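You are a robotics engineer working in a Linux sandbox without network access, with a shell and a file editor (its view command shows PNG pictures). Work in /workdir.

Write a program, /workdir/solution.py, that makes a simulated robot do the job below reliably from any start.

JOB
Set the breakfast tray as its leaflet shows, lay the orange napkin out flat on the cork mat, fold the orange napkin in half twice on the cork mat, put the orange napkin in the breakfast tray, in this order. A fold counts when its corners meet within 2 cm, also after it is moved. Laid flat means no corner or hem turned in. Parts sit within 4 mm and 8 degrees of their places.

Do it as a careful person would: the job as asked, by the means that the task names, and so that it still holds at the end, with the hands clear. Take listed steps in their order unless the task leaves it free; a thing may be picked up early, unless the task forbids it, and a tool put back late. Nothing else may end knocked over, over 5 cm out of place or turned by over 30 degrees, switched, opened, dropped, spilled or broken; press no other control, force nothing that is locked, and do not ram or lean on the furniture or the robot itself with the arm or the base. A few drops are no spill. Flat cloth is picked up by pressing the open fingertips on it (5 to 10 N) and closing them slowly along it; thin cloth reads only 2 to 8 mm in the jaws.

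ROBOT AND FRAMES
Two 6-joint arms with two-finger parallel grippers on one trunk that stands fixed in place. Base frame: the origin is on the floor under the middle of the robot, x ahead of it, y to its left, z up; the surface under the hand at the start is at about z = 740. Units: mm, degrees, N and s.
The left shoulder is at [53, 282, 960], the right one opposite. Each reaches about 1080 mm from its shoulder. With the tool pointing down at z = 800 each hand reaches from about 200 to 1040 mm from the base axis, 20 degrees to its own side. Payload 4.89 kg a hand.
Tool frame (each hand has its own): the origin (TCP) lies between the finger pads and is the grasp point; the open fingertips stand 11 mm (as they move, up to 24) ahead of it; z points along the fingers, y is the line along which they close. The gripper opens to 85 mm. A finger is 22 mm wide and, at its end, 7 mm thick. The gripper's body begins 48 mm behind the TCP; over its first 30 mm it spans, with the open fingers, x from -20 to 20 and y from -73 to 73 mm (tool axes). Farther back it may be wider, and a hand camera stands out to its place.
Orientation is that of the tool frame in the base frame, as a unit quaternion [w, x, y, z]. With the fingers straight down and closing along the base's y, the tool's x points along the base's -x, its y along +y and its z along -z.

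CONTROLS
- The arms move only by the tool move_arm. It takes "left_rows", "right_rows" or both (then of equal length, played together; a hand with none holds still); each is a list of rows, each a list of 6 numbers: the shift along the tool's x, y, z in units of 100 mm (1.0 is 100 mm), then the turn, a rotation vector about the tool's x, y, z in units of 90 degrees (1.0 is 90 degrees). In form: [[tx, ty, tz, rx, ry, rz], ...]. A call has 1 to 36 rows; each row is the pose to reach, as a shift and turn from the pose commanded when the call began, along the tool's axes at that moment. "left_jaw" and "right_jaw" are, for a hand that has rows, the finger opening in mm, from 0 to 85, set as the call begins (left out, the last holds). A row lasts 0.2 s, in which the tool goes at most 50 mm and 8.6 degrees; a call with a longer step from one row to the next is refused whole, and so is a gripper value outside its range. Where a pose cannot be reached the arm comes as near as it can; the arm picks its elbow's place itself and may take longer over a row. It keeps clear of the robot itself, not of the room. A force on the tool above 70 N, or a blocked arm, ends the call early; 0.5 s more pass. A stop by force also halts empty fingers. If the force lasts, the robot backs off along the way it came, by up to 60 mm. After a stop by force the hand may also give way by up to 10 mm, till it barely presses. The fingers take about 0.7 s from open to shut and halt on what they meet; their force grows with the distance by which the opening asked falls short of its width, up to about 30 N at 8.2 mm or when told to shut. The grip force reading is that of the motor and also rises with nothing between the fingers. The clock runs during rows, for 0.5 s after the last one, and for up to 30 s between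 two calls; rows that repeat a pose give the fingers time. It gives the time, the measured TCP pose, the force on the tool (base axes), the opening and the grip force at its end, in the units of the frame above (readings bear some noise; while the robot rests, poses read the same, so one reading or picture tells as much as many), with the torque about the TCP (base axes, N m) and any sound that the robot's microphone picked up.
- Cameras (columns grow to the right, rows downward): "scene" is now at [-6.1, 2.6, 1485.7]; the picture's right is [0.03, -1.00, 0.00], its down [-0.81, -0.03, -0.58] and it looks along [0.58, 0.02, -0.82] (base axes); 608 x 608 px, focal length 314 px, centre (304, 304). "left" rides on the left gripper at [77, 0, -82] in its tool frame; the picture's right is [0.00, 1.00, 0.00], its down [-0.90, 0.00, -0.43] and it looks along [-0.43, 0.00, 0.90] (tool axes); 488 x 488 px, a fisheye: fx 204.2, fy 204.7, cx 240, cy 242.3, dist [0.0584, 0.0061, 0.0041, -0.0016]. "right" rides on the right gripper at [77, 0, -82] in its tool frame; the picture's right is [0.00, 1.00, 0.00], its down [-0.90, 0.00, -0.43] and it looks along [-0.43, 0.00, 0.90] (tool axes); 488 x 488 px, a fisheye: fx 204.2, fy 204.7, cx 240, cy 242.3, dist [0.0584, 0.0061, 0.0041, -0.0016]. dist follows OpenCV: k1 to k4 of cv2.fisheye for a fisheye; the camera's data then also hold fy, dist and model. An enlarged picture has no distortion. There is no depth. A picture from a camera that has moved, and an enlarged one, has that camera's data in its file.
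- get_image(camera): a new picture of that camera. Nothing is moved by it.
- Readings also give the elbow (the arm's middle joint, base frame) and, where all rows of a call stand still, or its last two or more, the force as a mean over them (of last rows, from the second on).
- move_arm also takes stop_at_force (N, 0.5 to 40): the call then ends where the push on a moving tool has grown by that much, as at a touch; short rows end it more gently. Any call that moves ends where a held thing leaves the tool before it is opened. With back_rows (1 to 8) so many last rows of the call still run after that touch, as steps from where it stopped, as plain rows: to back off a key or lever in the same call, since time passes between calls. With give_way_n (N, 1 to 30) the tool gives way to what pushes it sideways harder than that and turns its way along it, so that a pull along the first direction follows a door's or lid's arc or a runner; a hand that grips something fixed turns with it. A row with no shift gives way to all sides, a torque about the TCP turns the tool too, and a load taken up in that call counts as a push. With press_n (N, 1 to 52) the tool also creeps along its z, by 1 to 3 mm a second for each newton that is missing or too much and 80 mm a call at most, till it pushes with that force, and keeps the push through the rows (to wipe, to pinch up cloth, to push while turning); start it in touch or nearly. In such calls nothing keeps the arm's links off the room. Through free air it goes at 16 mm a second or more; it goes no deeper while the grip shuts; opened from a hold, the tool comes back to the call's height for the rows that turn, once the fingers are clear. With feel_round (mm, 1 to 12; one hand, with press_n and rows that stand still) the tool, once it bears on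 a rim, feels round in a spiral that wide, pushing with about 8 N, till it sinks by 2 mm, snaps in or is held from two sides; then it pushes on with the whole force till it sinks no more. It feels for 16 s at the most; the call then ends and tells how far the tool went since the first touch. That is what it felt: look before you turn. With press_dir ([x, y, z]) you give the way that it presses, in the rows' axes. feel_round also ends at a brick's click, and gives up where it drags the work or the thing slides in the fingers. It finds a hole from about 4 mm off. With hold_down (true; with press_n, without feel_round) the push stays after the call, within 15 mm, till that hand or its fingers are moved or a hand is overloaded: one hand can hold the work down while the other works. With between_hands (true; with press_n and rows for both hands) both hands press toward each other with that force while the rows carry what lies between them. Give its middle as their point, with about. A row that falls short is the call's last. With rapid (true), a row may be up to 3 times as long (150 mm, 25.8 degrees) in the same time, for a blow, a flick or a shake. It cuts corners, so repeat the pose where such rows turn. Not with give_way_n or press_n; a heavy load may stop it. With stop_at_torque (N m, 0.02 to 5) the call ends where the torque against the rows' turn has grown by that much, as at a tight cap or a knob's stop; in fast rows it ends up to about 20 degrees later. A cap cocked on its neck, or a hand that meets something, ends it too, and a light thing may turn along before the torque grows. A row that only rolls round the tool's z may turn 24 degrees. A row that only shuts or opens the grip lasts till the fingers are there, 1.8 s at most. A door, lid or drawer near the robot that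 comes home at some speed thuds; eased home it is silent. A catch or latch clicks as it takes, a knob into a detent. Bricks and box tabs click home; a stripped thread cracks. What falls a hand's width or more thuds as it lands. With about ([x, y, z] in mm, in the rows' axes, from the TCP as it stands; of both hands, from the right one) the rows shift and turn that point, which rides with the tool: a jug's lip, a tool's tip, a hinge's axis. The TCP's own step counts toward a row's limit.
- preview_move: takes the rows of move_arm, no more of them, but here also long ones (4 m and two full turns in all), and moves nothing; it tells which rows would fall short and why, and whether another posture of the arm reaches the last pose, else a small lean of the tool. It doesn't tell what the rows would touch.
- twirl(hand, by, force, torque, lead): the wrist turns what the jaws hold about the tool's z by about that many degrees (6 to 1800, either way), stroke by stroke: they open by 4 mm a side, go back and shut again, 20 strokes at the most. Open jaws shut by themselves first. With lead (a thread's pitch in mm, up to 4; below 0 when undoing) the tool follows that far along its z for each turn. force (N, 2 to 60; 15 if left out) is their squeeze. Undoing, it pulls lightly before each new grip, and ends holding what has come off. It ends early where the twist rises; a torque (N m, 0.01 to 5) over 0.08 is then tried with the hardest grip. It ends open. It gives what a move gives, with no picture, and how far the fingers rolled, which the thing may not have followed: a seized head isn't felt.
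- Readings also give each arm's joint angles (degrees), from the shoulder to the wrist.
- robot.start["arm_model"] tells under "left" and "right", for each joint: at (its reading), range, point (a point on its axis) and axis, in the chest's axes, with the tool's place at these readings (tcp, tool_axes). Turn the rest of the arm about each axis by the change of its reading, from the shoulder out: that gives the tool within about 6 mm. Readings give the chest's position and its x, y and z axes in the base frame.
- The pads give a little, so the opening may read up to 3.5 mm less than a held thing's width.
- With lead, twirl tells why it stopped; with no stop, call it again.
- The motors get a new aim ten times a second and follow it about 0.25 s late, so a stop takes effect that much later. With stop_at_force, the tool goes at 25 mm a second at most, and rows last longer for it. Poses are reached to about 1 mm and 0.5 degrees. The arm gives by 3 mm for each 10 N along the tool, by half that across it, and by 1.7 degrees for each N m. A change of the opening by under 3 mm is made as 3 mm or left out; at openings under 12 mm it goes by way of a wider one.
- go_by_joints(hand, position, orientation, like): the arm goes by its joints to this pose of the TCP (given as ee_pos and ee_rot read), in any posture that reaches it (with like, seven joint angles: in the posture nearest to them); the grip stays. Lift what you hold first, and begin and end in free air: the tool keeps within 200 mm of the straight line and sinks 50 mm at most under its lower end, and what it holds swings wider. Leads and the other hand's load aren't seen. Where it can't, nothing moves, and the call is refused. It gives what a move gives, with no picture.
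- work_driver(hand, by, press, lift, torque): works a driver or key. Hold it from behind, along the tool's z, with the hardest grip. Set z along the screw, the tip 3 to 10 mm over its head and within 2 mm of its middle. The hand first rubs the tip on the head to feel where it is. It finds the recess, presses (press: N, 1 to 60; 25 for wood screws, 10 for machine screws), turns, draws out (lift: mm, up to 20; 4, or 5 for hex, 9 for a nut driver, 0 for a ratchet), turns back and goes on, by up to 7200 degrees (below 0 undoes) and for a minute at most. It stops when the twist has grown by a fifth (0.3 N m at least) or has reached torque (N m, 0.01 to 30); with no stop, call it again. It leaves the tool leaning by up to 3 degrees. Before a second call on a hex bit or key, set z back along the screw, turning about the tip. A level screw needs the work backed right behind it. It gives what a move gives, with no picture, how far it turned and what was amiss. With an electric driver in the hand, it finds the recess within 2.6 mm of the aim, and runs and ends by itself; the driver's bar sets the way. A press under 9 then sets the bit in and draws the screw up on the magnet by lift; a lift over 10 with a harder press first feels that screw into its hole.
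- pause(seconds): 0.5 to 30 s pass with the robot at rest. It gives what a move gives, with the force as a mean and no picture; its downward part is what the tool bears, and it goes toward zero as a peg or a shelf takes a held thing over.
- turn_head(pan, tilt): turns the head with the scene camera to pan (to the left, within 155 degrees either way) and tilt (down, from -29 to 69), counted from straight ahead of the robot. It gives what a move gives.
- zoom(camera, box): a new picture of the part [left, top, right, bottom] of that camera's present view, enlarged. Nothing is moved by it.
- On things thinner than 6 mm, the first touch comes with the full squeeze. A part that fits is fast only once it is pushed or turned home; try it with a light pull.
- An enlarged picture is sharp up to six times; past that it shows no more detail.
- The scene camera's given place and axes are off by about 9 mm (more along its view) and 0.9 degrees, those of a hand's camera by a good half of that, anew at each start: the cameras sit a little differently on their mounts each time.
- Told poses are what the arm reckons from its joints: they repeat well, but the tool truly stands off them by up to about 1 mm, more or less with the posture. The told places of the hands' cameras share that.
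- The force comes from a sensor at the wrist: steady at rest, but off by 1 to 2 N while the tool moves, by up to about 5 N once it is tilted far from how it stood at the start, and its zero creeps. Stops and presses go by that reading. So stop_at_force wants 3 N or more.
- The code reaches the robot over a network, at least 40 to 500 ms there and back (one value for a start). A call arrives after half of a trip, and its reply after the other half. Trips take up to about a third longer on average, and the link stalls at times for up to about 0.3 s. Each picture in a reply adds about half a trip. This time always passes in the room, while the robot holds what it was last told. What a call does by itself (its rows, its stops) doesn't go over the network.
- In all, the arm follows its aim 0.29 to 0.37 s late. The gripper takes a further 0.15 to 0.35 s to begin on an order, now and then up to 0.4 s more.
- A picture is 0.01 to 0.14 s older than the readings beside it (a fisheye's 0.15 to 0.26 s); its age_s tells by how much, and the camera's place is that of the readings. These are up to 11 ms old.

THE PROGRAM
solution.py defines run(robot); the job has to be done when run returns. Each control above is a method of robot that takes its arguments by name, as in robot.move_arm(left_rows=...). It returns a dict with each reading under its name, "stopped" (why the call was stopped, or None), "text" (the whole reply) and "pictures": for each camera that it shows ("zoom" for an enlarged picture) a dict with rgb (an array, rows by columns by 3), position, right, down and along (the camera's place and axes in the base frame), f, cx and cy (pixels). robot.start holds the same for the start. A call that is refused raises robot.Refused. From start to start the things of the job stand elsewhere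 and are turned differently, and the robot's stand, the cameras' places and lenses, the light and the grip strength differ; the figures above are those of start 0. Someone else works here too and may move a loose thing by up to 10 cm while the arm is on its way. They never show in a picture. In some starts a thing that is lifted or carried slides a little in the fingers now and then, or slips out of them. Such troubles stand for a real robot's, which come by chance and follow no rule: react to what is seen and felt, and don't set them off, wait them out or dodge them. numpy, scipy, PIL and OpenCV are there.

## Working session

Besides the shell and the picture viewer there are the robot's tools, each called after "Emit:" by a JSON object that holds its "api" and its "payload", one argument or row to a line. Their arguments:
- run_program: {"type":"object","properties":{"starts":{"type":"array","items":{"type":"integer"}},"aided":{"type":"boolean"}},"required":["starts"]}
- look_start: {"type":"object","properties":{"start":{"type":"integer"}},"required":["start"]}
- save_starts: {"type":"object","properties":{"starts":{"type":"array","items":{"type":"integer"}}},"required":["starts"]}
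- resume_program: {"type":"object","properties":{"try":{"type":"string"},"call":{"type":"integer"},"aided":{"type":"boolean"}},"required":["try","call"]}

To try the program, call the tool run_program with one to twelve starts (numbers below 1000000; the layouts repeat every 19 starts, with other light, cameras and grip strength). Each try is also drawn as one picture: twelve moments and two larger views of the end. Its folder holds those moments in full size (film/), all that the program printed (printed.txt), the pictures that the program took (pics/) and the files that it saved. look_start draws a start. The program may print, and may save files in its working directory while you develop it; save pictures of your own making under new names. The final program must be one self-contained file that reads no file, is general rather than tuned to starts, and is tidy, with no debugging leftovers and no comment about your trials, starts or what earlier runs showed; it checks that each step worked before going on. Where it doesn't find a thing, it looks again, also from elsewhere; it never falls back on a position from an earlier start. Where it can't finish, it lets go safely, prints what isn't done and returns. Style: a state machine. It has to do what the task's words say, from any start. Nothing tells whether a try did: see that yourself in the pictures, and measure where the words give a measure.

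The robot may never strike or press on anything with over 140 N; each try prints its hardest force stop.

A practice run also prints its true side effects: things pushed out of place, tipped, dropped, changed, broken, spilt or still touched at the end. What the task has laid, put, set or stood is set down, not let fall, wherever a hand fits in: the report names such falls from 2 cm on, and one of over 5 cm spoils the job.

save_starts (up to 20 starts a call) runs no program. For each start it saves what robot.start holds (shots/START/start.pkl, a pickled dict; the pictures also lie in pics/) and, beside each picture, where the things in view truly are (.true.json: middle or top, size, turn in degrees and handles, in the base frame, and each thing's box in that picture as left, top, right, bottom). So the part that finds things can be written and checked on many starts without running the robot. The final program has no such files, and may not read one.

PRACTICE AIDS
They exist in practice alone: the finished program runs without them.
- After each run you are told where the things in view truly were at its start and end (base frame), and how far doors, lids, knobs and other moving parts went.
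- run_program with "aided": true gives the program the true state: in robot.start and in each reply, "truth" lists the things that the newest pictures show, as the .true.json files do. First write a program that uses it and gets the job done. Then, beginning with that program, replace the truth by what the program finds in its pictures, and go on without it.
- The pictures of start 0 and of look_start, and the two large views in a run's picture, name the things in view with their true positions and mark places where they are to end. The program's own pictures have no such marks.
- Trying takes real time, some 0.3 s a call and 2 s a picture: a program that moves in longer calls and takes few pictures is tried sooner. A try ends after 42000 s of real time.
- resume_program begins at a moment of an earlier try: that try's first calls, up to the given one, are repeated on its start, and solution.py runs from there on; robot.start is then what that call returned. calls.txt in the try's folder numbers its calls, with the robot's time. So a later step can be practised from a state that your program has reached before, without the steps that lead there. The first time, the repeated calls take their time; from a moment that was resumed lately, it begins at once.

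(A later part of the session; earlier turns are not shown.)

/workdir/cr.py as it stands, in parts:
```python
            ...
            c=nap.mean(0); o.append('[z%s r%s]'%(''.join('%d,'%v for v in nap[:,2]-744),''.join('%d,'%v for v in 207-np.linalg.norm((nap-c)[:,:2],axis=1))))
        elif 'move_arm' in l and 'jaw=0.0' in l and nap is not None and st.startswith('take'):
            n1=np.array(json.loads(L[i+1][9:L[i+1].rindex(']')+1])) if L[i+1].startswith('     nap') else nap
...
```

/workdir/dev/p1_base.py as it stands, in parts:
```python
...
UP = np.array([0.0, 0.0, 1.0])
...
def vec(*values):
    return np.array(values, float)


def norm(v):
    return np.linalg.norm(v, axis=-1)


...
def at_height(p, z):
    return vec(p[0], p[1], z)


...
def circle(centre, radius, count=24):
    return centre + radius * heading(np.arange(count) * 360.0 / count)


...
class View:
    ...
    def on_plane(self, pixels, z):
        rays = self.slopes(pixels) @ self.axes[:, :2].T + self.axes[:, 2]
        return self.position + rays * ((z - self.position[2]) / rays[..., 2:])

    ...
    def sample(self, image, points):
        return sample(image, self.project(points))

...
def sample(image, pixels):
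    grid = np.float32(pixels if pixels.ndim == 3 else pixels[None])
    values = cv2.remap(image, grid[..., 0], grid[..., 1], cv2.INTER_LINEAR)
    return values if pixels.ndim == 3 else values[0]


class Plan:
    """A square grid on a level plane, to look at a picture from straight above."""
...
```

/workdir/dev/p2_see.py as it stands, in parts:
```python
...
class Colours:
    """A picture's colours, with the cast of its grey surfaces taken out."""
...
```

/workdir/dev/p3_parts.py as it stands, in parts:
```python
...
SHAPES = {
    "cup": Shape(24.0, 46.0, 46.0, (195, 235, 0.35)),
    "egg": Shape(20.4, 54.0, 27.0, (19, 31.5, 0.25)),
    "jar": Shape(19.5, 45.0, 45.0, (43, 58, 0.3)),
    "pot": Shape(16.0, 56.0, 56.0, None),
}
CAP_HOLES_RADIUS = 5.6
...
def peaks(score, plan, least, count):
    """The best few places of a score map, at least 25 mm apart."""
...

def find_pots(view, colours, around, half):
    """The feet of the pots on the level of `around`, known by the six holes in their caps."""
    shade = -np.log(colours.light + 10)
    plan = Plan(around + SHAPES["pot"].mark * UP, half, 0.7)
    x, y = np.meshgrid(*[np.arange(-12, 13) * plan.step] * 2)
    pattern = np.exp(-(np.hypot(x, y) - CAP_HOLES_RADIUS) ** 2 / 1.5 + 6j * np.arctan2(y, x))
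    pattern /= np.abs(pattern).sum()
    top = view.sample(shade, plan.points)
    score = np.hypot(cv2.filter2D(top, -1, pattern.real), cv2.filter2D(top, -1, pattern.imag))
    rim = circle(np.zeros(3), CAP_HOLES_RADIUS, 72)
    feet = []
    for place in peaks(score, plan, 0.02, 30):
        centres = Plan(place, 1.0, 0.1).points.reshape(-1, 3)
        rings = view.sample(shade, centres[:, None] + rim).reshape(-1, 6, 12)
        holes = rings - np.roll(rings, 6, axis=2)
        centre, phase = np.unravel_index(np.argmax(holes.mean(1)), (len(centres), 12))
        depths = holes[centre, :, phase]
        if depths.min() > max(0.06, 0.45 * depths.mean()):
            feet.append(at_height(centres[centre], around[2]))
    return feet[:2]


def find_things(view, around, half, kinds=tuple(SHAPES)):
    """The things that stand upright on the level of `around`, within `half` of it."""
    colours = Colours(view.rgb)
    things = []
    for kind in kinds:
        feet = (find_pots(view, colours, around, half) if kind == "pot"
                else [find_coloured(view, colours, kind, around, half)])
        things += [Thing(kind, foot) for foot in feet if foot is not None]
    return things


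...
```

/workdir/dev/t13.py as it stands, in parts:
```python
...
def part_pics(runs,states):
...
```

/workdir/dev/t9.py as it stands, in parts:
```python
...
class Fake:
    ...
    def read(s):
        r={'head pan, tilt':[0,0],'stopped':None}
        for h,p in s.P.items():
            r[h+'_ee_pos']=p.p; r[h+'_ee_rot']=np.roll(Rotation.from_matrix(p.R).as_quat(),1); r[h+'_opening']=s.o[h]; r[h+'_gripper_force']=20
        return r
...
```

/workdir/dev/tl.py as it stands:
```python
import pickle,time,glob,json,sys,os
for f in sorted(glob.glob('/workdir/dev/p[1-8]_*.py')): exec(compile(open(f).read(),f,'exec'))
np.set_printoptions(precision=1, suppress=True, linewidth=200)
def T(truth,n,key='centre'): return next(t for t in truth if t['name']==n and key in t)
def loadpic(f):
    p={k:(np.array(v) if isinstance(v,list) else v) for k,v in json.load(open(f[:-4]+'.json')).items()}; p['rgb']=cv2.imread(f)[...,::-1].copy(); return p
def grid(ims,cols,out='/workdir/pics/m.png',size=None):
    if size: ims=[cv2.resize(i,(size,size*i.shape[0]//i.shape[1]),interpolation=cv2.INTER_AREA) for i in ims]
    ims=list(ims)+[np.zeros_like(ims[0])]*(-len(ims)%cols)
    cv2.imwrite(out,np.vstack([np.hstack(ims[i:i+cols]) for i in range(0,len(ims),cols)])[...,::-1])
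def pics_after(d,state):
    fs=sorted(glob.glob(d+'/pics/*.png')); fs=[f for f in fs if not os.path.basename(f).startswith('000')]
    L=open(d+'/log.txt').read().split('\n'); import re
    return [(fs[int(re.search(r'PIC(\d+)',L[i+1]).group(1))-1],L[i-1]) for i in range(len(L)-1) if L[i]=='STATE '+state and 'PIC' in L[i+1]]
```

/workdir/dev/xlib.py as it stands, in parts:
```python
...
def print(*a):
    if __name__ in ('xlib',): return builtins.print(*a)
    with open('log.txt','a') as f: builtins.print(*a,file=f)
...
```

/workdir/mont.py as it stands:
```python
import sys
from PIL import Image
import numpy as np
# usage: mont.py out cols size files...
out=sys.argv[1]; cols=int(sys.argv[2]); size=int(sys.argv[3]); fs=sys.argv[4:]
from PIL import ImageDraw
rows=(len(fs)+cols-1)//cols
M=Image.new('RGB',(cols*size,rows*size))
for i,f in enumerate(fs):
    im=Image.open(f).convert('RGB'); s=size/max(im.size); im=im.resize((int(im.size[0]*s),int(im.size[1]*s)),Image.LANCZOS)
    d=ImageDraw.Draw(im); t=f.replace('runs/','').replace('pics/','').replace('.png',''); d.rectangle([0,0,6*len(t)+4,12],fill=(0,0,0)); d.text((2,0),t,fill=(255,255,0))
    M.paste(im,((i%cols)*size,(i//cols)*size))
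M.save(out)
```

View /workdir/pics/m.png

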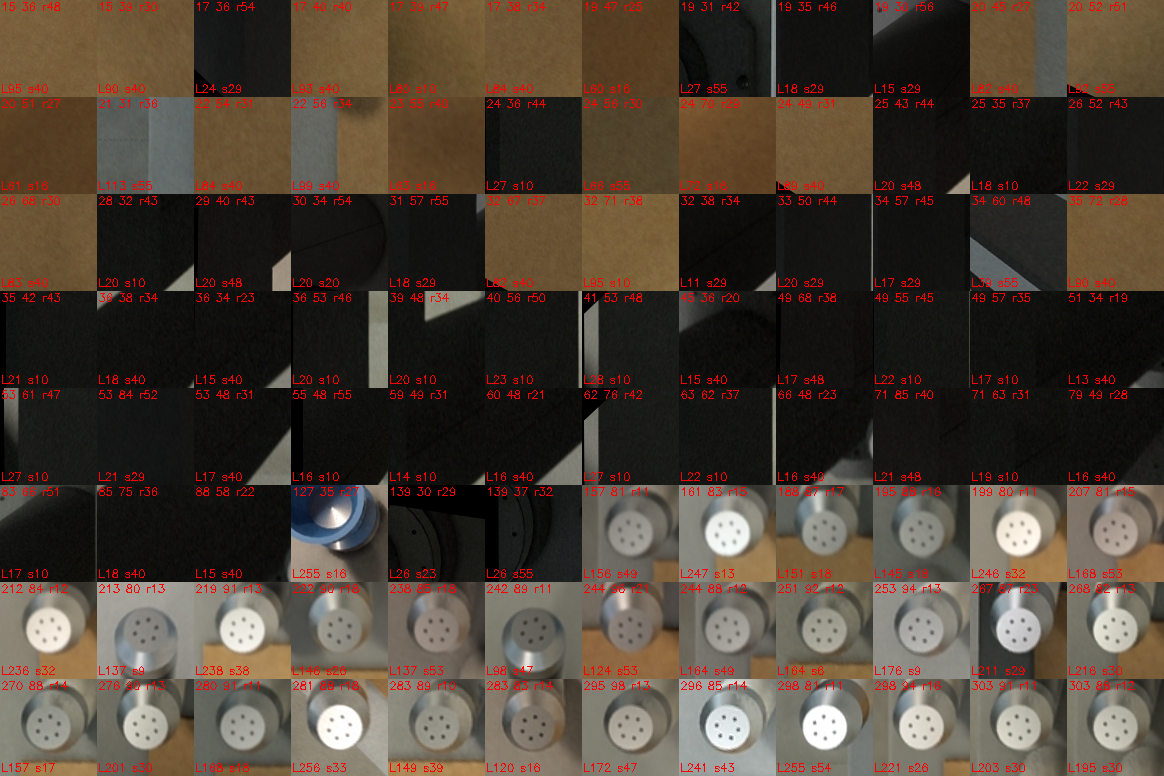

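```bash
cd /workdir; python3 - <<'E'
s=open('dev/p3_parts.py').read()
a=s.index('def find_pots'); b=s.index('def find_things')
s=s[:a]+'''def find_pots(view, colours, around, half):
    """The feet of the pots on the level of `around`, known by the six holes in their caps."""
    shade, rim = -np.log(colours.light + 30), circle(np.zeros(3), CAP_HOLES_RADIUS, 48)
    plan = Plan(around + SHAPES["pot"].mark * UP, half, 0.6)
    top = view.sample(shade, plan.points)

    def hole_depths(rings):
        rings = np.reshape(rings, (6, 8, *np.shape(rings[0])))
        return rings - np.roll(rings, 4, axis=1)

    shifts = np.int32(np.round(-rim[:, :2] / plan.step))
    score = hole_depths([np.roll(top, shift, axis=(1, 0)) for shift in shifts]).min(0).max(0)
    feet = []
    for place in peaks(score, plan, 0.06, 6):
        centres = Plan(place, 1.0, 0.1).points.reshape(-1, 3)
        holes = hole_depths(view.sample(shade, rim[:, None] + centres))
        phase, centre = np.unravel_index(np.argmax(holes.mean(0)), holes.shape[1:])
        depths = holes[:, phase, centre]
        if depths.min() > max(0.075, 0.55 * depths.mean()):
            feet.append(at_height(centres[centre], around[2]))
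    return feet[:2]


'''+s[b:]
open('dev/p3_parts.py','w').write(s)
E
cat > /tmp/a.py <<'E'
exec(open('/workdir/dev/t13.py').read())
n=same=0; t=0
for f,v,mat,st,nxt in part_pics(['045','040','038'],['search_parts','pick_part']):
    if 'find_things' not in nxt: continue
    old=[np.array(p) for k,p in eval(nxt.split('find_things')[1]) if k=='pot']
    c=at_height(v.on_plane(vec(244,244),780.),740); t0=time.time()
    new=find_pots(v,Colours(v.rgb),c,170 if st[0]=='s' else 110); t+=time.time()-t0; n+=1
    lost=[p[:2] for p in old if not any(norm(p-q)<.6 for q in new)]; got=[p[:2] for p in new if not any(norm(p-q)<.6 for q in old)]
    same+=len(old)-len(lost)
    if lost or got: print(f[14:],st[0],'lost',lost,'new',got)
print(n,same,t/n)
E
python3 /tmp/a.py | sed 's/array//g; s/_zoom.png//; s/pics.//'
```

```text
045_start38/029 s lost [] new [([ 615.2, -103.3])]
045_start38/082 p lost [] new [([ 619.6, -167.3])]
045_start38/115 p lost [] new [([ 615.6, -102.9])]
045_start40/024 s lost [] new [([ 406.9, -243.4])]
045_start40/028 s lost [([ 346.1, -272.7])] new [([ 407., -243.])]
045_start40/109 s lost [] new [([ 406.7, -243.2])]
045_start40/110 s lost [] new [([ 469.1, -488.3])]
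045_start40/113 s lost [] new [([ 406.6, -242.9])]
045_start40/121 s lost [] new [([ 468.9, -487.7])]
045_start40/122 s lost [] new [([ 468.9, -487.8])]
045_start40/124 s lost [] new [([ 406.5, -242.7])]
045_start40/132 s lost [] new [([ 469.3, -489. ])]
045_start40/133 s lost [] new [([ 469.3, -489. ])]
045_start40/141 s lost [] new [([ 404.1, -241.6])]
045_start40/142 s lost [] new [([ 469.1, -488.2])]
045_start40/146 s lost [] new [([ 406.7, -242.9])]
045_start40/153 s lost [] new [([ 468.9, -487.9])]
045_start40/154 s lost [] new [([ 468.9, -487.7])]
045_start40/156 s lost [] new [([ 406.6, -242.3])]
045_start41/024 s lost [([ 550.9, -205.8])] new []
045_start41/025 s lost [([ 550.6, -206.1])] new []
045_start41/089 s lost [([ 550.9, -206.1])] new []
045_start48/024 s lost [([ 272.9, -213. ])] new [([275.9, -90.7])]
045_start48/028 s lost [] new [([276.1, -90.5])]
045_start48/082 p lost [] new [([ 273.1, -212.7])]
045_start48/084 p lost [] new [([ 273.5, -212.2])]
045_start48/108 s lost [([ 273.2, -213.1])] new [([275.9, -90.9])]
045_start48/113 s lost [] new [([276.1, -90.6])]
045_start49/024 s lost [] new [([633.1, -57.7])]
045_start49/025 s lost [] new [([ 628., -120.])]
045_start49/028 s lost [] new [([633. , -57.6])]
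045_start49/139 p lost [] new [([ 627.4, -119. ])]
045_start49/141 p lost [] new [([ 627.5, -118.6])]
045_start49/170 p lost [] new [([ 628.1, -118.9])]
045_start49/195 s lost [] new [([ 627.3, -119.5])]
045_start49/227 s lost [] new [([ 627.4, -119.5])]
045_start53/024 s lost [] new [([ 522.2, -261.6])]
045_start53/097 s lost [] new [([ 522.5, -261.3])]
045_start53/102 s lost [] new [([ 500.6, -324. ])]
045_start53/186 p lost [] new [([ 500.1, -324.3])]
045_start54/025 s lost [([ 676.7, -232.3])] new [([604.6, -86.7])]
045_start54/079 p lost [] new [([ 677.2, -232.1])]
045_start54/081 p lost [] new [([ 677.6, -231.9])]
045_start55/025 s lost [] new [([ 527.4, -220.3])]
045_start55/026 s lost [] new [([ 527.4, -220. ])]
045_start55/086 p lost [] new [([ 527.4, -219.1])]
045_start55/112 s lost [([ 527.3, -220.6])] new []
045_start55/119 p lost [] new [([ 527.9, -219.7])]
045_start55/135 s lost [] new [([ 526.9, -219.6])]
045_start55/143 s lost [([ 528. , -220.6])] new []
045_start55/153 s lost [([ 527.2, -220.3])] new []
045_start55/154 s lost [] new [([ 527.2, -220.1])]
045_start55/168 s lost [] new [([ 527.1, -219.8])]
040_start10/024 s lost [] new [([275.4, -89.6])]
040_start10/028 s lost [] new [([275.4, -89.4])]
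040_start10/082 p lost [] new [([ 272. , -211.3])]
040_start10/084 p lost [] new [([ 272.4, -211.1])]
040_start10/157 s lost [([ 272.2, -211.7])] new [([275.6, -89.8])]
040_start10/161 s lost [] new [([275.5, -89.7])]
040_start10/168 p lost [] new [([ 271.9, -211.2])]
040_start10/170 p lost [] new [([ 272.4, -211.4])]
040_start10/200 s lost [] new [([275.3, -89.9])]
040_start10/204 s lost [] new [([275.3, -89.5])]
040_start10/228 s lost [] new [([ 272. , -212.3])]
040_start10/229 s lost [([ 286.6, -156. ])] new [([ 271.8, -212.3])]
040_start10/230 s lost [] new [([ 271.7, -212.2])]
040_start10/238 s lost [] new [([ 286.8, -155.7])]
040_start10/257 p lost [] new [([ 272.6, -211.8])]
040_start12/094 p lost [] new [([ 672.9, -115.6])]
040_start12/096 p lost [] new [([ 612.1, -145.7])]
040_start12/131 p lost [] new [([ 610.8, -146.1])]
040_start14/026 s lost [] new [([ 351.1, -541.6])]
040_start14/108 p lost [] new [([ 351.4, -542.8])]
040_start16/133 s lost [([ 677.7, -233.4])] new []
040_start16/146 s lost [] new [([ 678.1, -233.4])]
040_start16/149 s lost [] new [([ 678.2, -233.6])]
040_start16/166 s lost [([ 677.3, -233.2])] new []
040_start16/179 s lost [] new [([ 678.2, -233.3])]
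040_start16/182 s lost [] new [([ 678.1, -233.3])]
040_start17/026 s lost [] new [([ 527.7, -221. ])]
040_start17/086 p lost [] new [([ 527.7, -220.5])]
040_start17/131 p lost [] new [([ 528. , -221.4])]
040_start18/027 s lost [([ 562. , -186.8])] new [([ 560.4, -116.2])]
040_start18/049 s lost [] new [([ 562.5, -186.2])]
040_start18/059 s lost [] new [([ 562.3, -187. ])]
040_start18/111 p lost [] new [([ 562.4, -185.9])]
040_start18/114 p lost [] new [([ 563.1, -185.8])]
040_start18/142 p lost [] new [([ 562.8, -186.7])]
040_start30/041 s lost [] new [([ 627.8, -119.6]), ([633.1, -57.1])]
040_start30/045 s lost [] new [([ 627.6, -119.8]), ([633. , -57.2])]
040_start30/100 p lost [] new [([ 627.9, -118.9])]
040_start30/135 p lost [] new [([ 628. , -119.3])]
040_start6/025 s lost [([ 628.7, -175.3])] new []
040_start6/107 p lost [] new [([ 629.9, -175.7])]
040_start6/109 p lost [] new [([ 630.4, -175.5])]
040_start6/125 p lost [] new [([ 629.8, -175. ])]
040_start8/076 p lost [] new [([ 502.2, -184. ])]
040_start9/027 s lost [] new [([ 758.9, -528.3])]
038_start20/028 s lost [([ 513.1, -182.7])] new []
038_start22/046 s lost [] new [([ 552.4, -204.8])]
038_start23/042 s lost [] new [([ 606.4, -483.1])]
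038_start26/025 s lost [] new [([ 522.5, -227.9]), ([ 576.6, -231. ])]
038_start26/040 s lost [] new [([ 576.6, -230.6])]
038_start26/044 s lost [] new [([ 522.5, -227.7])]
038_start26/132 p lost [] new [([ 576.9, -231.4])]
038_start26/134 p lost [] new [([ 577.9, -231.5])]
038_start27/025 s lost [([ 502.2, -185.9])] new []
038_start27/084 p lost [] new [([ 502.6, -185. ])]
038_start29/024 s lost [] new [([275.2, -90.5])]
038_start29/028 s lost [] new [([275.5, -90.4])]
038_start29/046 s lost [] new [([274.9, -89.4]), ([ 272.1, -211.8])]
038_start29/047 s lost [] new [([ 272. , -211.9])]
038_start29/050 s lost [] new [([ 271.8, -212.1])]
038_start29/121 p lost [] new [([ 272.3, -212.2])]
038_start29/124 p lost [] new [([ 272.9, -211.7])]
038_start29/133 s lost [] new [([275.4, -90.2])]
038_start29/137 s lost [] new [([275.3, -90.3])]
038_start29/144 p lost [] new [([ 272.1, -212.1])]
038_start29/146 p lost [] new [([ 272.3, -211.7])]
038_start29/169 s lost [([ 272.7, -212.5])] new [([275.5, -90.2])]
038_start29/173 s lost [] new [([275.3, -90.3])]
038_start30/073 s lost [] new [([633.3, -57.1])]
038_start30/078 s lost [] new [([ 627.7, -119.9]), ([633. , -57.4])]
038_start30/086 s lost [([ 627.5, -119.7])] new []
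038_start30/108 s lost [] new [([633.4, -57.2])]
038_start30/112 s lost [] new [([ 627.9, -119.8]), ([633.2, -57.4])]
038_start32/025 s lost [] new [([649.9, -85.8])]
038_start32/026 s lost [] new [([ 614.1, -178.7])]
038_start32/110 s lost [] new [([649.8, -85.3])]
038_start33/026 s lost [] new [([ 351.5, -541.7]), ([ 379.2, -494.2])]
038_start33/030 s lost [] new [([ 351.5, -541.6]), ([ 379.1, -494.4])]
038_start33/162 s lost [] new [([ 351.6, -541.7]), ([ 379.3, -494.2])]
038_start35/024 s lost [([ 677.3, -233.5])] new []
038_start35/076 p lost [] new [([ 678.2, -232.2])]
895 306 0.1304799868407862
```

```bash
cd /workdir; for d in runs/03[68]_* runs/04[05]_*; do awk -v d=$(basename $d) '/^STATE/{s=$2; if(s=="find_napkin") exit; if(s=="check_part") n++} /move_arm/{prev=last; last=$0} /left the tool/{print d, s, "part", n+1; print prev; print last}' $d/log.txt; done | sed 's/F\[[^]]*\]//g; s/move_arm//; s/ r[0-9]*\]/]/' | cut -c1-120 | paste - - - | sed 's/  */ /g'
```

```text
038_start20 carry_part part 5	 [118 225.4s] r_rows=1 r_jaw=22.0 | r [530.5, -61.0, 789.7] o31.9 g22.3 	 [119 227.0s] r_rows=3 | r [530.1, -61.4, 828.1] o22.1 g0.0 
038_start29 carry_part part 2	 [78 98.4s] r_rows=1 r_jaw=35.8 | r [357.4, -513.3, 785.6] o40.5 g18.8 	 [79 99.8s] r_rows=3 | r [357.6, -513.3, 825.5] o36.3 g0.0 
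038_start29 carry_part part 3	 [108 146.5s] r_rows=1 r_jaw=29.0 | r [331.9, -235.2, 784.2] o38.7 g29.4 	 [109 148.1s] r_rows=3 | r [332.0, -235.4, 825.0] o29.1 g0.0 
040_start16 carry_part part 1	 [36 46.7s] r_rows=1 r_jaw=38.0 | r [661.7, -385.3, 787.5] o47.7 g18.6 	 [37 47.9s] r_rows=3 | r [661.3, -384.7, 828.1] o38.4 g0.0 
040_start18 carry_part part 1	 [33 56.8s] r_rows=3 | r [575.0, -319.9, 827.4] o44.3 g1.4 	 [34 57.7s] r_rows=12 | r [581.0, -320.0, 827.2] o38.2 g0.1 
045_start49 carry_part part 4	 [148 220.3s] r_rows=3 | r [632.5, -56.3, 828.2] o32.4 g26.9 	 [149 222.1s] r_rows=15 | r [749.0, -143.3, 829.1] o22.1 g0.0 
045_start55 carry_part part 4	 [102 164.6s] r_rows=1 r_jaw=22.0 | r [557.5, -158.2, 789.8] o32.5 g19.0 	 [103 166.3s] r_rows=3 | r [557.3, -158.4, 828.7] o22.0 g0.0 
```

```bash
cd /workdir; ./lg 045_start49 | grep -v "^ nap" | awk '/STATE tell_salt/{c++} c>=1' | head -42 | cut -c1-170; echo ======; ./lg 045_start55 | grep -v "^ nap"| awk '/STATE tell_salt/{c++} c>=1' | sed -n 6,30p | cut -c1-170
```

```text
STATE tell_salt
 [137 202.8s] r=9 r_jaw=85.0 | r [776,-230,880] o84.7 g0.1 
 -> paleness 0.3830101490020752
 [139 206.9s] r=15 r_jaw=85.0 | r [780,53,880] o84.7 g0.0 
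 -> paleness 0.705442488193512
STATE pick_part
 [141 209.9s] r=10 r_jaw=85.0 | r [710,-56,879] o84.7 g0.1 
 -> find_things [('pot',[628,-119,740]),('pot',[633,-56,740])]
 [143 213.4s] r=8 r_jaw=46.0 | r [632,-56,861] o46.1 g0.1 
 -> find_things [('pot',[633,-56,740])]
 -> triangulate [633. -56.4 796]
 [145 214.8s] r=1 | r [632,-56,828] o46.1 g0.0 
 [146 217.5s] stop_at_force=5 r=10 | r [632,-56,789] o46.1 g0.0 
 [147 218.9s] r=1 r_jaw=22.0 | r [632,-56,789] o32.4 g26.9 
STATE carry_part
 [148 220.3s] r=3 | r [632,-56,828] o32.4 g26.9 
 [149 222.1s] r=15 | r [749,-143,829] o22.1 g0.0 
 TEXT stopped in row 6 (right hand): the held thing left the tool; the commanded pose is now the measured one
STATE start_over
 [150 223.5s] r=1 r_jaw=46.0 | r [749,-143,829] o46.1 g0.0 
 TEXT heard: thud
 [151 225.1s] r=4 | r [749,-143,879] o46.1 g0.0 
STATE search_parts
 [152 228.1s] r=8 r_jaw=85.0 | r [846,-208,1019] o84.7 g0.1 
 -> find_things []
 -> find_things [('pot',[628,-119,740])]
 -> find_things []
 -> find_things []
 -> find_things []
 -> find_things [('jar',[865,-329,740])]
 -> find_things []
 -> find_things []
 -> find_things [('jar',[865,-329,740])]
STATE choose_part
STATE search_parts
 [162 234.8s] r=8 r_jaw=85.0 | r [766,-288,979] o84.7 g0.0 
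 -> find_things [('pot',[627,-119,740])]
 -> find_things []
 -> find_things []
 -> find_things []
 -> find_things []
 -> find_things [('jar',[866,-327,740])]
======
STATE pick_part
 [96 155.1s] r=10 r_jaw=85.0 | r [634,-159,880] o85.2 g0.2 
 -> find_things [('pot',[557,-159,740])]
 [98 158.5s] r=6 r_jaw=46.0 | r [557,-158,860] o46.0 g0.0 
 -> find_things [('pot',[558,-158,740])]
 -> triangulate [ 557.4 -158.7 797]
 [100 160.3s] r=1 | r [557,-159,829] o46.0 g0.1 
 [101 163.2s] stop_at_force=5 r=10 | r [557,-158,789] o46.0 g0.0 
 [102 164.6s] r=1 r_jaw=22.0 | r [557,-158,789] o32.5 g19.0 
STATE carry_part
 [103 166.3s] r=3 | r [557,-158,828] o22.0 g0.0 
 TEXT stopped in row 3 (right hand): the held thing left the tool; the commanded pose is now the measured one
STATE start_over
 [104 167.9s] r=1 r_jaw=46.0 | r [557,-158,828] o46.0 g0.1 
 [105 169.6s] r=4 | r [556,-158,880] o46.0 g0.0 
STATE search_parts
 [106 173.1s] r=10 r_jaw=85.0 | r [665,-389,980] o85.2 g0.1 
 -> find_things [('pot',[527,-219,740])]
 -> find_things []
 -> find_things []
 -> find_things []
 -> find_things []
 -> find_things [('jar',[765,-428,740])]
 -> find_things []
 -> find_things []
```

```bash
cd /workdir; ./story 045 | cut -c1-700; cat pn.py; python3 pn.py 045 | cut -c1-900
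```

```text
045_start38   [317 803.2s r4986 (.22) s P P choose pick carry seat!S check S P choose find INS heap(.23) draw(.27) draw!L(.25) INS heap(.25) draw(.37) draw(.3) draw!L(.31) INS heap(.28) draw(.19) draw(.32) draw(.38) X(.41) X(.57) X(.5) INS(.51) sides(.46) spread!L(.39) regroup draw(.51) X
045_start39   [462 983.6s r6173 (.2) s choose pick carry seat!S check choose pick carry seat!S check s P S choose pick carry seat!S!S check choose find INS heap(.2) draw(.28) draw(.32) X(.62) X(.71) INS(.71) sides(.66) spread!S(.62) slide_back(.99) INS sides(.9) spread!L(.7) regroup(.7) draw(.48) X(.44) X(.75) INS(.76) sides(.68) spread!S(.66) slide_back(.97) INS sides(.88) spread!S(.66) slide_back(.98) INS sides(.88) spread!S(.65) slide_back(.97) INS sides(.89) spread!S(.66) slide_back(.98) INS sides(.89) spread!L(.7) regroup(.7) draw(.42) X(.76) INS(.76) sides(.68) spread!S(.62) slide_back(.98) INS sides(.9) spread!S(.62) slide_back(.97) INS sides(.89) spread!S
045_start40   [140 166.0s r342 (.19) s P P P choose tell_salt searchs s s s s sraise Stuck("could not " + what)<run_path>.Stuck: could not find the salt pot searchsraise Stuck("could not " + what)<run_path>.Stuck: could not find the salt pot
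045_start41   [463 874.0s r5143 (.26) s P P choose pick s s choose pick carry seat start_over searchs choose pick carry seat!S check S choose pick carry seat!S!S check choose find INS heap(.26) draw(.3) draw(.35) draw(.3) draw(.41) X(.41) X(.73) INS(.74) sides(.7) spread!S(.71) slide_back(.96) INS fold_once!L{154,265}(.75) regroup draw(.3) X(.49) INS sides(.46) spread!L(.34) regroup(.33) draw(.39) X(.37) X
045_start43   [353 773.4s r4836 (.18) s P P P choose tell_salt pick carry seat!S check P choose find INS heap(.19) draw(.29) draw(.47) X(.6) INS(.6) sides(.54) spread!S(.61) slide_back(.96) INS fold_once{5,7}(.48) check_strip{295}(.49) scoop_end(.47) fold_twice{12}(.25) check_tray serve(.27) check_served{23} INS heap(.24) draw(.47) X(.53) X(.71) INS(.72) sides(.64) INS(.67) sides(.59) spread!S(.56) slide_back(.97) INS sides(.89) spread!L(.72) regroup(.73) draw(.47) X
045_start47   [331 806.9s r4811 (.19) s P P P choose tell_salt pick carry seat!S check P choose find INS heap(.19) draw(.37) X(.34) X(.49) lay_across(.42) X(.76) INS(.76) sides(.69) spread!L(.51) regroup(.51) draw(.6) X(.63) INS(.64) INS sides(.6) spread!S(.55) slide_back(.94) INS sides(.88) spread!S(.66) slide_back(.97) INS fold_once{5,12}(.48) check_strip{295}(.5) scoop_end(.47) fold_twice{27}(.25) INS heap(.24) draw
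045_start48   [325 607.5s r2962 (.17) s P P P s s choose tell_salt pick carry seat!S check P choose find INS heap(.17) draw(.25) draw(.48) X(.57) INS(.58) INS sides(.52) spread!S(.54) slide_back(.95) INS sides!S(.9) spread!S(.66) slide_back(.97) INS sides!L(.9) spread!S(.66) slide_back(.98) INS fold_once{3,15}(.49) check_strip{295}(.5) sweep_end(.45) fold_twice{27}(.27) check_tray serve(.25) check_served{20} serve(.25) check_served{20}
045_start49   [202 263.8s r558 (.2) s choose pick carry seat start_over!S!S searchs P P P choose tell_salt pick carry!L start_over searchs s s s s sraise Stuck("could not " + what)<run_path>.Stuck: could not find the salt pot searchsraise Stuck("could not " + what)<run_path>.Stuck: could not find the salt pot
045_start52   [336 754.1s r4870 (.2) s P P P S choose pick carry seat!S!S check choose find INS heap(.18) draw(.3) draw(.51) X(.53) X(.78) INS(.79) sides(.73) INS(.76) sides(.69) spread!S(.61) slide_back(.97) INS fold_once{10,16}(.48) check_strip{293}(.49) scoop_end(.47) fold_twice{23}(.26) INS heap(.25) draw(.33) draw(.45) X(.48) X(.45) lay_across!L(.39) regroup(.39) draw(.37) X
045_start53   [425 834.2s r4976 (.19) s choose pick carry seat start_over!S searchs P P P choose tell_salt pick start_over searchs choose tell_salt pick carry seat!S!S check P choose find INS heap(.18) draw(.25) draw(.43) X(.57) INS(.57) sides(.52) spread!L(.33) regroup(.33) draw(.42) X(.43) X(.65) INS(.67) sides(.61) spread!S(.67) slide_back(.98) INS sides(.89) spread!L(.66) regroup draw(.39) X(.46) X(.56) INS(.56) sides(.51) spread!L(.33) regroup(.33) draw(.41) X
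045_start54   [331 741.1s r4875 (.23) s P P P S P choose find INS heap(.23) draw(.35) draw(.53) X(.36) X(.37) regroup(.37) draw(.27) draw(.44) X(.56) X(.67) INS(.68) sides(.63) spread!S(.65) slide_back(.99) INS sides(.9) spread!L(.67) regroup(.67) draw(.52) regroup(.52) draw(.53) regroup(.53) draw(.51) regroup(.51) draw
045_start55   [146 211.0s r366 (.22) s P P P s choose tell_salt pick carry!L start_over searchs s s s sraise Stuck("could not " + what)<run_path>.Stuck: could not find the salt pot searchsraise Stuck("could not " + what)<run_path>.Stuck: could not find the salt pot
import glob,re,sys,json,numpy as np,collections
R=collections.defaultdict(list)
for d in sorted(sum([glob.glob('runs/%s_*'%r) for r in sys.argv[1:]],[])):
    L=open(d+'/log.txt').read().split('\n'); st=''; nap=None
    for i,l in enumerate(L):
        if l.startswith('STATE'): st=l.split()[1]; nap0=nap
        elif l.startswith('     nap'): nap=np.array(json.loads(l[9:l.rindex(']')+1]))
        elif 'move_arm' in l and 'jaw=0.0' in l and nap is not None:
            n1=np.array(json.loads(L[i+1][9:L[i+1].rindex(']')+1])) if L[i+1].startswith('     nap') else nap
            nx=next((m for m in L[i+1:] if 'move_arm' in m),'')
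            pv=[m for m in L[:i] if 'move_arm' in m][-2:]
            for h,p,o,g,F in re.findall(r'\| (.) (\[.*?\]) o(-?[\d.]+) g([\d.]+) F(\[.*?\])',l):
                m=re.search(r'\| %s \[.*?\] o(-?[\d.]+)'%h,nx); o2=float(m.group(1)) if m else -1
                per=lambda c:np.linalg.norm(c-np.roll(c,1,0),axis=1)
                Fs=[re.search(r'\| %s (\[.*?\]) o(-?[\d.]+) g([\d.]+) F(\[.*?\])'%h,q).groups() for q in pv]
                R[st].append((float(o),o2,d[5:],h,json.loads(p),(per(nap0)-per(n1)).round().astype(int).tolist(),[(json.loads(f[0])[2],f[1],f[2],json.loads(f[3])[2]) for f in Fs],json.loads(F)))
for st,v in R.items():
    print(st,len(v),'high',sum(x[0]>4.5 for x in v),'high&lost',sum(x[0]>4.5 and 0<=x[1]<.5 for x in v),'low&lost',sum(.5<x[0]<=4.5 and 0<=x[1]<.5 for x in v),'empty',sum(x[0]<=.5 for x in v))
for x in sorted(R['take_sides'],key=lambda x:-x[0])[:16]+sorted(R['take_sides'])[:6]: print(*x)
take_heap 14 high 4 high&lost 0 low&lost 0 empty 0
take_edge 42 high 8 high&lost 2 low&lost 0 empty 3
take_next_edge 18 high 7 high&lost 1 low&lost 0 empty 1
take_sides 62 high 12 high&lost 10 low&lost 0 empty 2
fold_once 10 high 1 high&lost 1 low&lost 0 empty 0
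scoop_end 3 high 2 high&lost 0 low&lost 0 empty 0
serve 3 high 0 high&lost 0 low&lost 0 empty 0
sweep_end 1 high 0 high&lost 0 low&lost 0 empty 0
6.7 1.9 045_start47 l [830.8, 178.7, 768.8] [-11, 32, -11, 25] [(766.3, '41.9', '1.0', 9.1), (768.5, '14.1', '1.2', 7.0)] [0.7, -0.2, 7.2]
6.4 0.0 045_start53 r [768.0, -192.8, 769.1] [-5, 21, 5, -5] [(766.4, '43.1', '0.9', 8.3), (768.6, '14.3', '1.3', 5.9)] [-3.0, -0.6, 9.5]
6.1 0.0 045_start47 r [775.9, -66.2, 768.3] [-2, 34, -7, 30] [(766.3, '42.2', '0.8', 7.5), (768.4, '14.1', '0.3', 6.6)] [-3.2, -2.0, 9.7]
6.0 0.0 045_start43 r [626.4, -131.2, 768.6] [37, -7, 31, -3] [(766.2, '42.0', '1.0', 9.0), (768.4, '13.6', '0.9', 6.7)] [-1.3, -1.2, 8.9]
5.7 0.0 045_start38 l [782.7, 228.7, 768.8] [-2, 36, 19, 3] [(767.2, '42.6', '0.0', 1.8), (768.9, '14.4', '0.8', 7.3)] [0.8, 0.0, 7.5]
5.6 0.0 045_start39 r [560.5, 31.6, 768.4] [32, -1, 33, 0] [(766.5, '42.8', '1.3', 9.7), (768.5, '14.4', '0.8', 7.0)] [-1.9, 0.6, 7.1]
5.6 0.0 045_start39 r [579.3, 23.0, 768.6] [30, -1, 31, -2] [(766.4, '42.4', '1.3', 8.6), (768.7, '14.0', '0.8', 7.2)] [-2.3, 0.9, 7.5]
5.6 1.6 045_start41 l [758.2, 260.3, 768.2] [25, -11, 32, -3] [(766.2, '42.8', '1.7', 8.5), (768.3, '13.9', '1.4', 7.7)] [-1.7, 0.9, 7.5]
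5.6 0.0 045_start41 l [849.5, 226.2, 768.9] [-3, 0, -4, 39] [(766.7, '42.8', '1.0', 7.5), (769.0, '13.9', '2.2', 6.6)] [0.1, 0.7, 6.1]
5.6 0.0 045_start53 r [570.0, -154.9, 768.3] [34, -4, 32, 0] [(766.5, '42.3', '1.1', 8.4), (768.8, '14.0', '1.8', 6.9)] [-3.1, -0.1, 7.9]
5.5 0.0 045_start54 r [718.0, -70.3, 768.5] [31, -3, 27, -4] [(766.5, '42.9', '0.9', 8.2), (768.4, '14.1', '1.3', 6.1)] [-1.9, 1.1, 6.3]
5.3 0.0 045_start53 r [751.9, -124.7, 768.8] [31, 0, 5, 0] [(766.7, '42.3', '1.0', 8.5), (768.8, '14.0', '1.6', 7.6)] [0.4, 0.5, 6.9]
4.0 2.0 045_start39 r [579.9, 18.6, 768.5] [31, -3, 32, -1] [(766.5, '42.8', '1.4', 8.5), (768.6, '14.4', '0.5', 6.4)] [-2.0, -1.3, 10.1]
4.0 2.0 045_start39 l [563.3, 312.7, 768.4] [31, -10, 35, -1] [(766.4, '42.4', '0.8', 7.6), (768.4, '14.0', '1.0', 7.5)] [-1.2, 0.5, 6.8]
3.2 2.0 045_start39 r [575.6, 29.1, 768.6] [32, -4, 31, 1] [(766.6, '42.0', '0.9', 8.2), (768.9, '14.4', '1.5', 6.0)] [-1.9, 1.3, 6.5]
3.2 3.2 045_start43 r [816.4, -96.9, 768.3] [17, 2, 4, 12] [(766.2, '42.3', '0.2', 8.3), (768.4, '13.9', '1.5', 7.2)] [-0.9, -1.2, 7.1]
0.0 52.0 045_start43 r [702.4, -104.2, 768.0] [29, -3, 34, -2] [(766.4, '42.0', '1.4', 8.0), (768.3, '12.1', '0.6', 6.4)] [1.0, 1.4, 4.9]
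0.0 52.0 045_start52 l [699.7, -224.1, 764.7] [-1, 28, -10, 26] [(765.7, '42.4', '1.2', 8.0), (765.1, '12.0', '0.9', 7.5)] [-1.2, -0.1, 5.3]
1.6 1.6 045_start47 l [731.2, 240.2, 768.3] [-1, 23, -12, 40] [(766.1, '42.9', '0.8', 8.4), (768.4, '14.4', '1.1', 5.8)] [-0.5, 0.6, 5.8]
1.9 1.9 045_start38 r [839.9, -39.6, 768.4] [-2, 36, 19, 3] [(766.4, '42.6', '0.9', 6.7), (768.5, '14.4', '1.1', 5.7)] [1.1, 1.8, 4.7]
1.9 1.9 045_start41 r [735.4, -1.9, 768.7] [-3, 0, -4, 39] [(766.6, '43.1', '1.3', 7.9), (768.9, '14.3', '1.9', 7.6)] [1.6, -1.1, 7.6]
1.9 1.9 045_start47 l [774.1, 210.4, 768.3] [-2, 34, -7, 30] [(766.1, '42.9', '1.5', 10.6), (768.4, '13.1', '0.9', 7.8)] [-2.5, 0.5, 7.6]
```

```bash
cd /workdir; python3 dev/t12.py; python3 cr.py 045 | cut -c1-400
```

```text
38 H(c0:41>51) E.30 H(c2:11>9)(c3:30>33) E.40(c1:7>2) E.27 H E.20(c1:28>16) E.27(c3:42>43) E.38 N(c3:30>34) N(c3:40>26) S S(c3:47>32) E.54
39 H(c0:43>46) E.28(c0:31>31) E.32 N S S [z0,0,11,0, r3,10,0,12,] S S E.48(c3:29>28) N(c0:51>49) S S [z0,0,12,24, r4,14,5,25,] S S [z0,0,13,24, r3,13,4,19,] S S [z0,0,13,23, r3,13,3,18,] S S [z0,0,13,23, r3,12,3,17,] S S E.44(c0:23>6)(c3:47>44) S S [z9,4,0,10, r5,11,1,15,] S S [z9,6,0,10, r5,9,2,14,] S S
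41 H(c0:39>57) E.28(c1:23>16) E.31 E.26 E.39(c3:39>38) N S(c3:48>29) S [z0,0,2,0, r1,6,1,9,] E.29 S S(c3:50>33) E.40 N(c2:43>43)
43 H(c0:41>41)(c2:51>43) E.29 E.49 S S(c1:49>28) [z0,2,0,2, r3,3,2,0,] H E.49 N S S S S [z3,3,0,15, r3,10,0,23,] S S E.45
47 H(c0:20>17)(c2:49>22) E.41(c3:49>43) N(c1:26>26) N(c1:13>10) N S S E.61(c1:51>41) S S(c0:48>30) [z0,0,5,4, r7,12,9,2,] S S [z0,0,2,4, r2,7,4,3,] H
48 H(c0:25>21) E.25(c3:36>26) E.49(c2:48>50) S S(c2:50>39) [z3,3,0,11, r8,10,4,9,] S S [z0,3,0,11, r5,7,2,9,] S S [z0,3,0,11, r4,7,0,9,]
52 H(c0:36>24)(c2:33>12) E.31(c0:21>5) E.45(c3:42>36) N(c2:31>32) S S(c1:48>30) S S [z0,0,0,11, r2,5,4,2,] H E.35 E.37 N(c1:48>52) N E.38(c1:44>35)
53 H(c0:44>45) E.25 E.44(c2:26>32) S S(c3:47>40) E.41 N(c3:30>13) S S [z12,4,0,17, r2,13,-2,27,] S S E.38 N S S E.41
54 H(c0:33>32)(c2:17>18) E.34 E.49 N N(c3:14>18) E.21(c2:14>15)(c3:27>19) E.41 N S S [z0,0,0,0, r1,12,3,7,] S S E.52(c1:29>30) E.54(c1:31>30) E.53(c1:42>42)
```

View /workdir/pics/m.png

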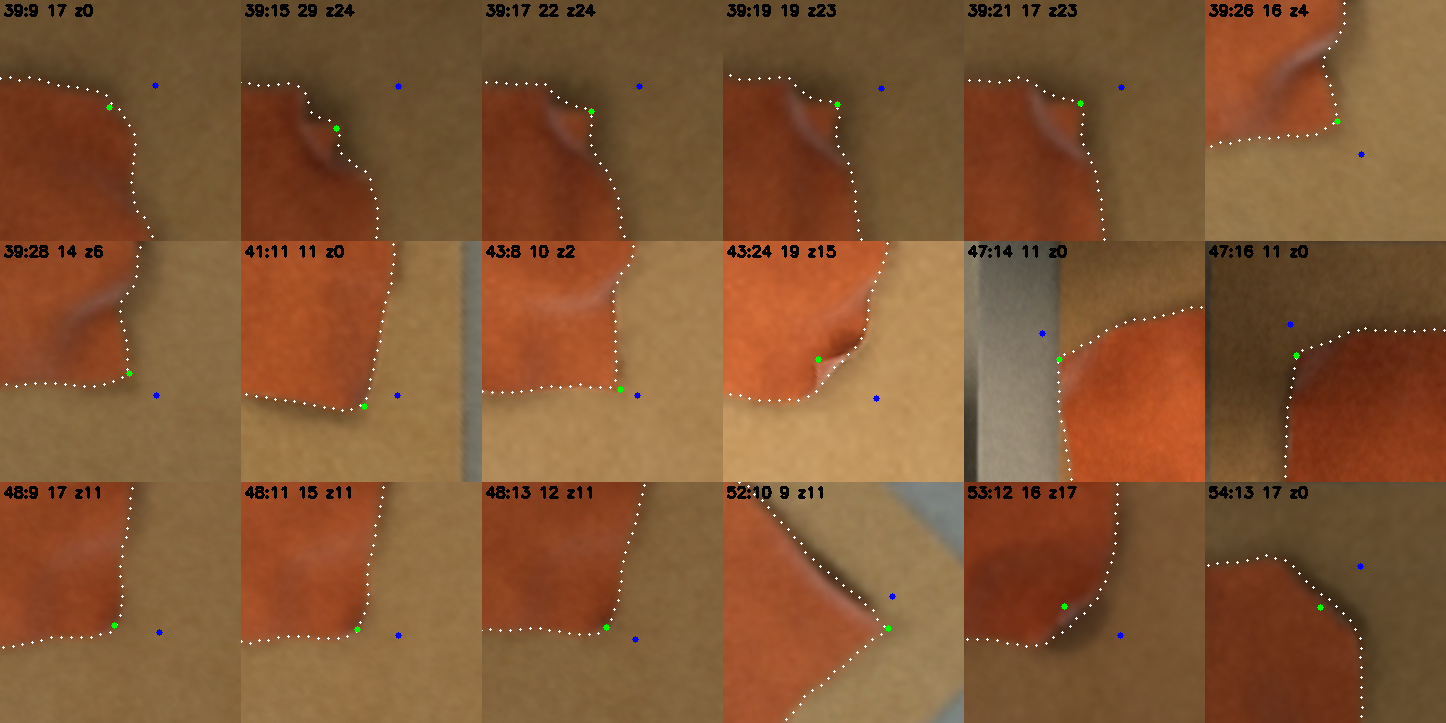

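```bash
cd /workdir; ./lg 045_start48 | awk '/STATE check_tray/{c++} c>=1' | cut -c1-170 | grep -v TEXT; ls runs/045_start48/c*.jpg | tail -9 | tr '\n' ' '; python3 mont.py pics/m.png 4 330 $(ls runs/045_start48/c*.jpg | tail -6) $(ls runs/045_start43/c1[45]*.jpg)
```

```text
STATE check_tray
 [298 554.1s] l=16 l_jaw=85.0 r=16 r_jaw=85.0 | l [447,604,1117] o85.3 g0.0 | r [535,-231,1049] o84.8 g0.0 
 -> refine_slab ([488.89,-261.79,0.18],np.float64(1.0))
 -> refine_slab ([488.84,-248.35,0.19],np.float64(0.67))
STATE serve
 [301 560.6s] l=23 l_jaw=48.0 r=23 r_jaw=48.0 | l [449,602,1119] o48.1 g0.1 | r [474,84,807] o48.1 g0.1 
 [302 561.8s] r=2 | r [474,85,769] o48.1 g0.0 
 nap [[609,204,756],[592,212,765],[610,217,745],[599,213,756]] 0.27 770.0
 [303 563.1s] press_n=7.0 r=3 | r [475,85,765] o48.3 g1.2 
 nap [[609,204,756],[593,212,765],[610,217,745],[599,213,756]] 0.27 770.0
 [304 564.5s] press_n=7.0 r=3 r_jaw=32.0 | r [481,92,767] o30.9 g1.5 
 nap [[608,204,756],[593,212,764],[610,217,745],[599,213,756]] 0.27 770.0
 [305 566.5s] press_n=7.0 r=3 r_jaw=16.0 | r [486,97,768] o15.1 g1.1 
 nap [[608,204,756],[592,212,764],[610,217,745],[599,213,756]] 0.26 771.0
 [306 568.5s] r=3 r_jaw=0.0 | r [491,102,769] o2.7 g4.6 
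 nap [[610,204,755],[593,212,764],[610,217,745],[599,213,756]] 0.24 772.0
 [307 575.5s] r=31 | r [489,-283,776] o2.1 g37.9 
 nap [[562,-137,757],[542,-134,755],[559,-126,749],[551,-133,758]] 0.24 778.0
 [308 577.5s] r=2 r_jaw=52.0 | r [489,-283,774] o52.5 g0.0 
 nap [[564,-135,757],[544,-132,755],[560,-125,749],[553,-131,758]] 0.24 777.0
 [309 578.8s] r=3 | r [489,-283,830] o52.5 g0.1 
 nap [[563,-136,757],[543,-132,755],[560,-125,749],[553,-132,758]] 0.25 776.0
STATE check_served
 [310 584.2s] l=23 l_jaw=85.0 r=23 r_jaw=85.0 | l [449,603,1120] o85.3 g0.0 | r [575,-191,932] o85.3 g0.1 
 -> cloth 20 area 0.259 [([611,-263],95),([561,-126],92),([420,-179],88)]
RESULT check_served sides [140.7 153. 157. 149] gaps [ 5.1 3.8 4.2 14] | open 0.25 top 776.0 z [757. 755. 749. 758.] d01,12,23,30,02,13 [20.5 19.3 13.4 10.8 13.9 10]
STATE serve
 [313 588.2s] l=11 l_jaw=48.0 r=11 r_jaw=48.0 | l [449,602,1119] o48.1 g0.0 | r [489,-294,812] o48.3 g0.1 
 [314 589.4s] r=2 | r [490,-295,772] o48.3 g0.2 
 [315 590.7s] press_n=7.0 r=3 | r [490,-294,768] o48.7 g0.5 
 nap [[564,-136,757],[544,-132,755],[560,-125,749],[553,-132,758]] 0.25 776.0
 [316 592.0s] press_n=7.0 r=3 r_jaw=32.0 | r [493,-287,770] o32.3 g0.9 
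 nap [[563,-137,757],[543,-134,755],[560,-127,749],[552,-133,758]] 0.25 777.0
 [317 593.4s] press_n=7.0 r=3 r_jaw=16.0 | r [496,-280,772] o14.1 g0.9 
 nap [[562,-138,757],[542,-135,755],[558,-128,749],[551,-135,758]] 0.24 777.0
 [318 595.4s] r=3 r_jaw=0.0 | r [499,-273,772] o4.0 g5.3 
 nap [[563,-136,756],[543,-133,755],[560,-126,749],[552,-132,758]] 0.23 777.0
 [319 597.2s] r=5 | r [466,-278,777] o3.6 g4.5 
 nap [[559,-153,757],[540,-145,755],[558,-142,749],[549,-147,758]] 0.24 771.0
 [320 599.1s] r=2 r_jaw=52.0 | r [466,-278,777] o52.1 g0.1 
 nap [[559,-152,756],[540,-144,755],[558,-142,749],[550,-146,758]] 0.25 779.0
 [321 600.5s] r=3 | r [465,-278,829] o52.1 g0.0 
 nap [[559,-152,757],[540,-145,755],[558,-142,749],[550,-147,758]] 0.25 776.0
STATE check_served
 [322 603.4s] l=11 l_jaw=85.0 r=11 r_jaw=85.0 | l [448,602,1120] o85.3 g0.0 | r [558,-188,932] o84.8 g0.0 
 -> cloth 22 area 0.262 [([584,-289],90),([558,-143],92),([409,-169],89)]
RESULT check_served sides [144.9 154.5 157. 147] gaps [ 2.4 5. 3.8 12] | open 0.25 top 776.0 z [757. 755. 749. 758.] d01,12,23,30,02,13 [20.3 19.2 13. 10.3 12.8 10]
END 4
 [325 607.5s] l=14 l_jaw=85.0 r=14 r_jaw=85.0 | l [448,602,1119] o85.3 g0.0 | r [467,-559,1119] o84.8 g0.0 
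runs/045_start48/c15z.jpg runs/045_start48/c16g.jpg runs/045_start48/c17s.jpg runs/045_start48/c18w.jpg runs/045_start48/c19z.jpg runs/045_start48/c20w.jpg runs/045_start48/c21z.jpg runs/045_start48/c22w.jpg runs/045_start48/c23z.jpg 
```

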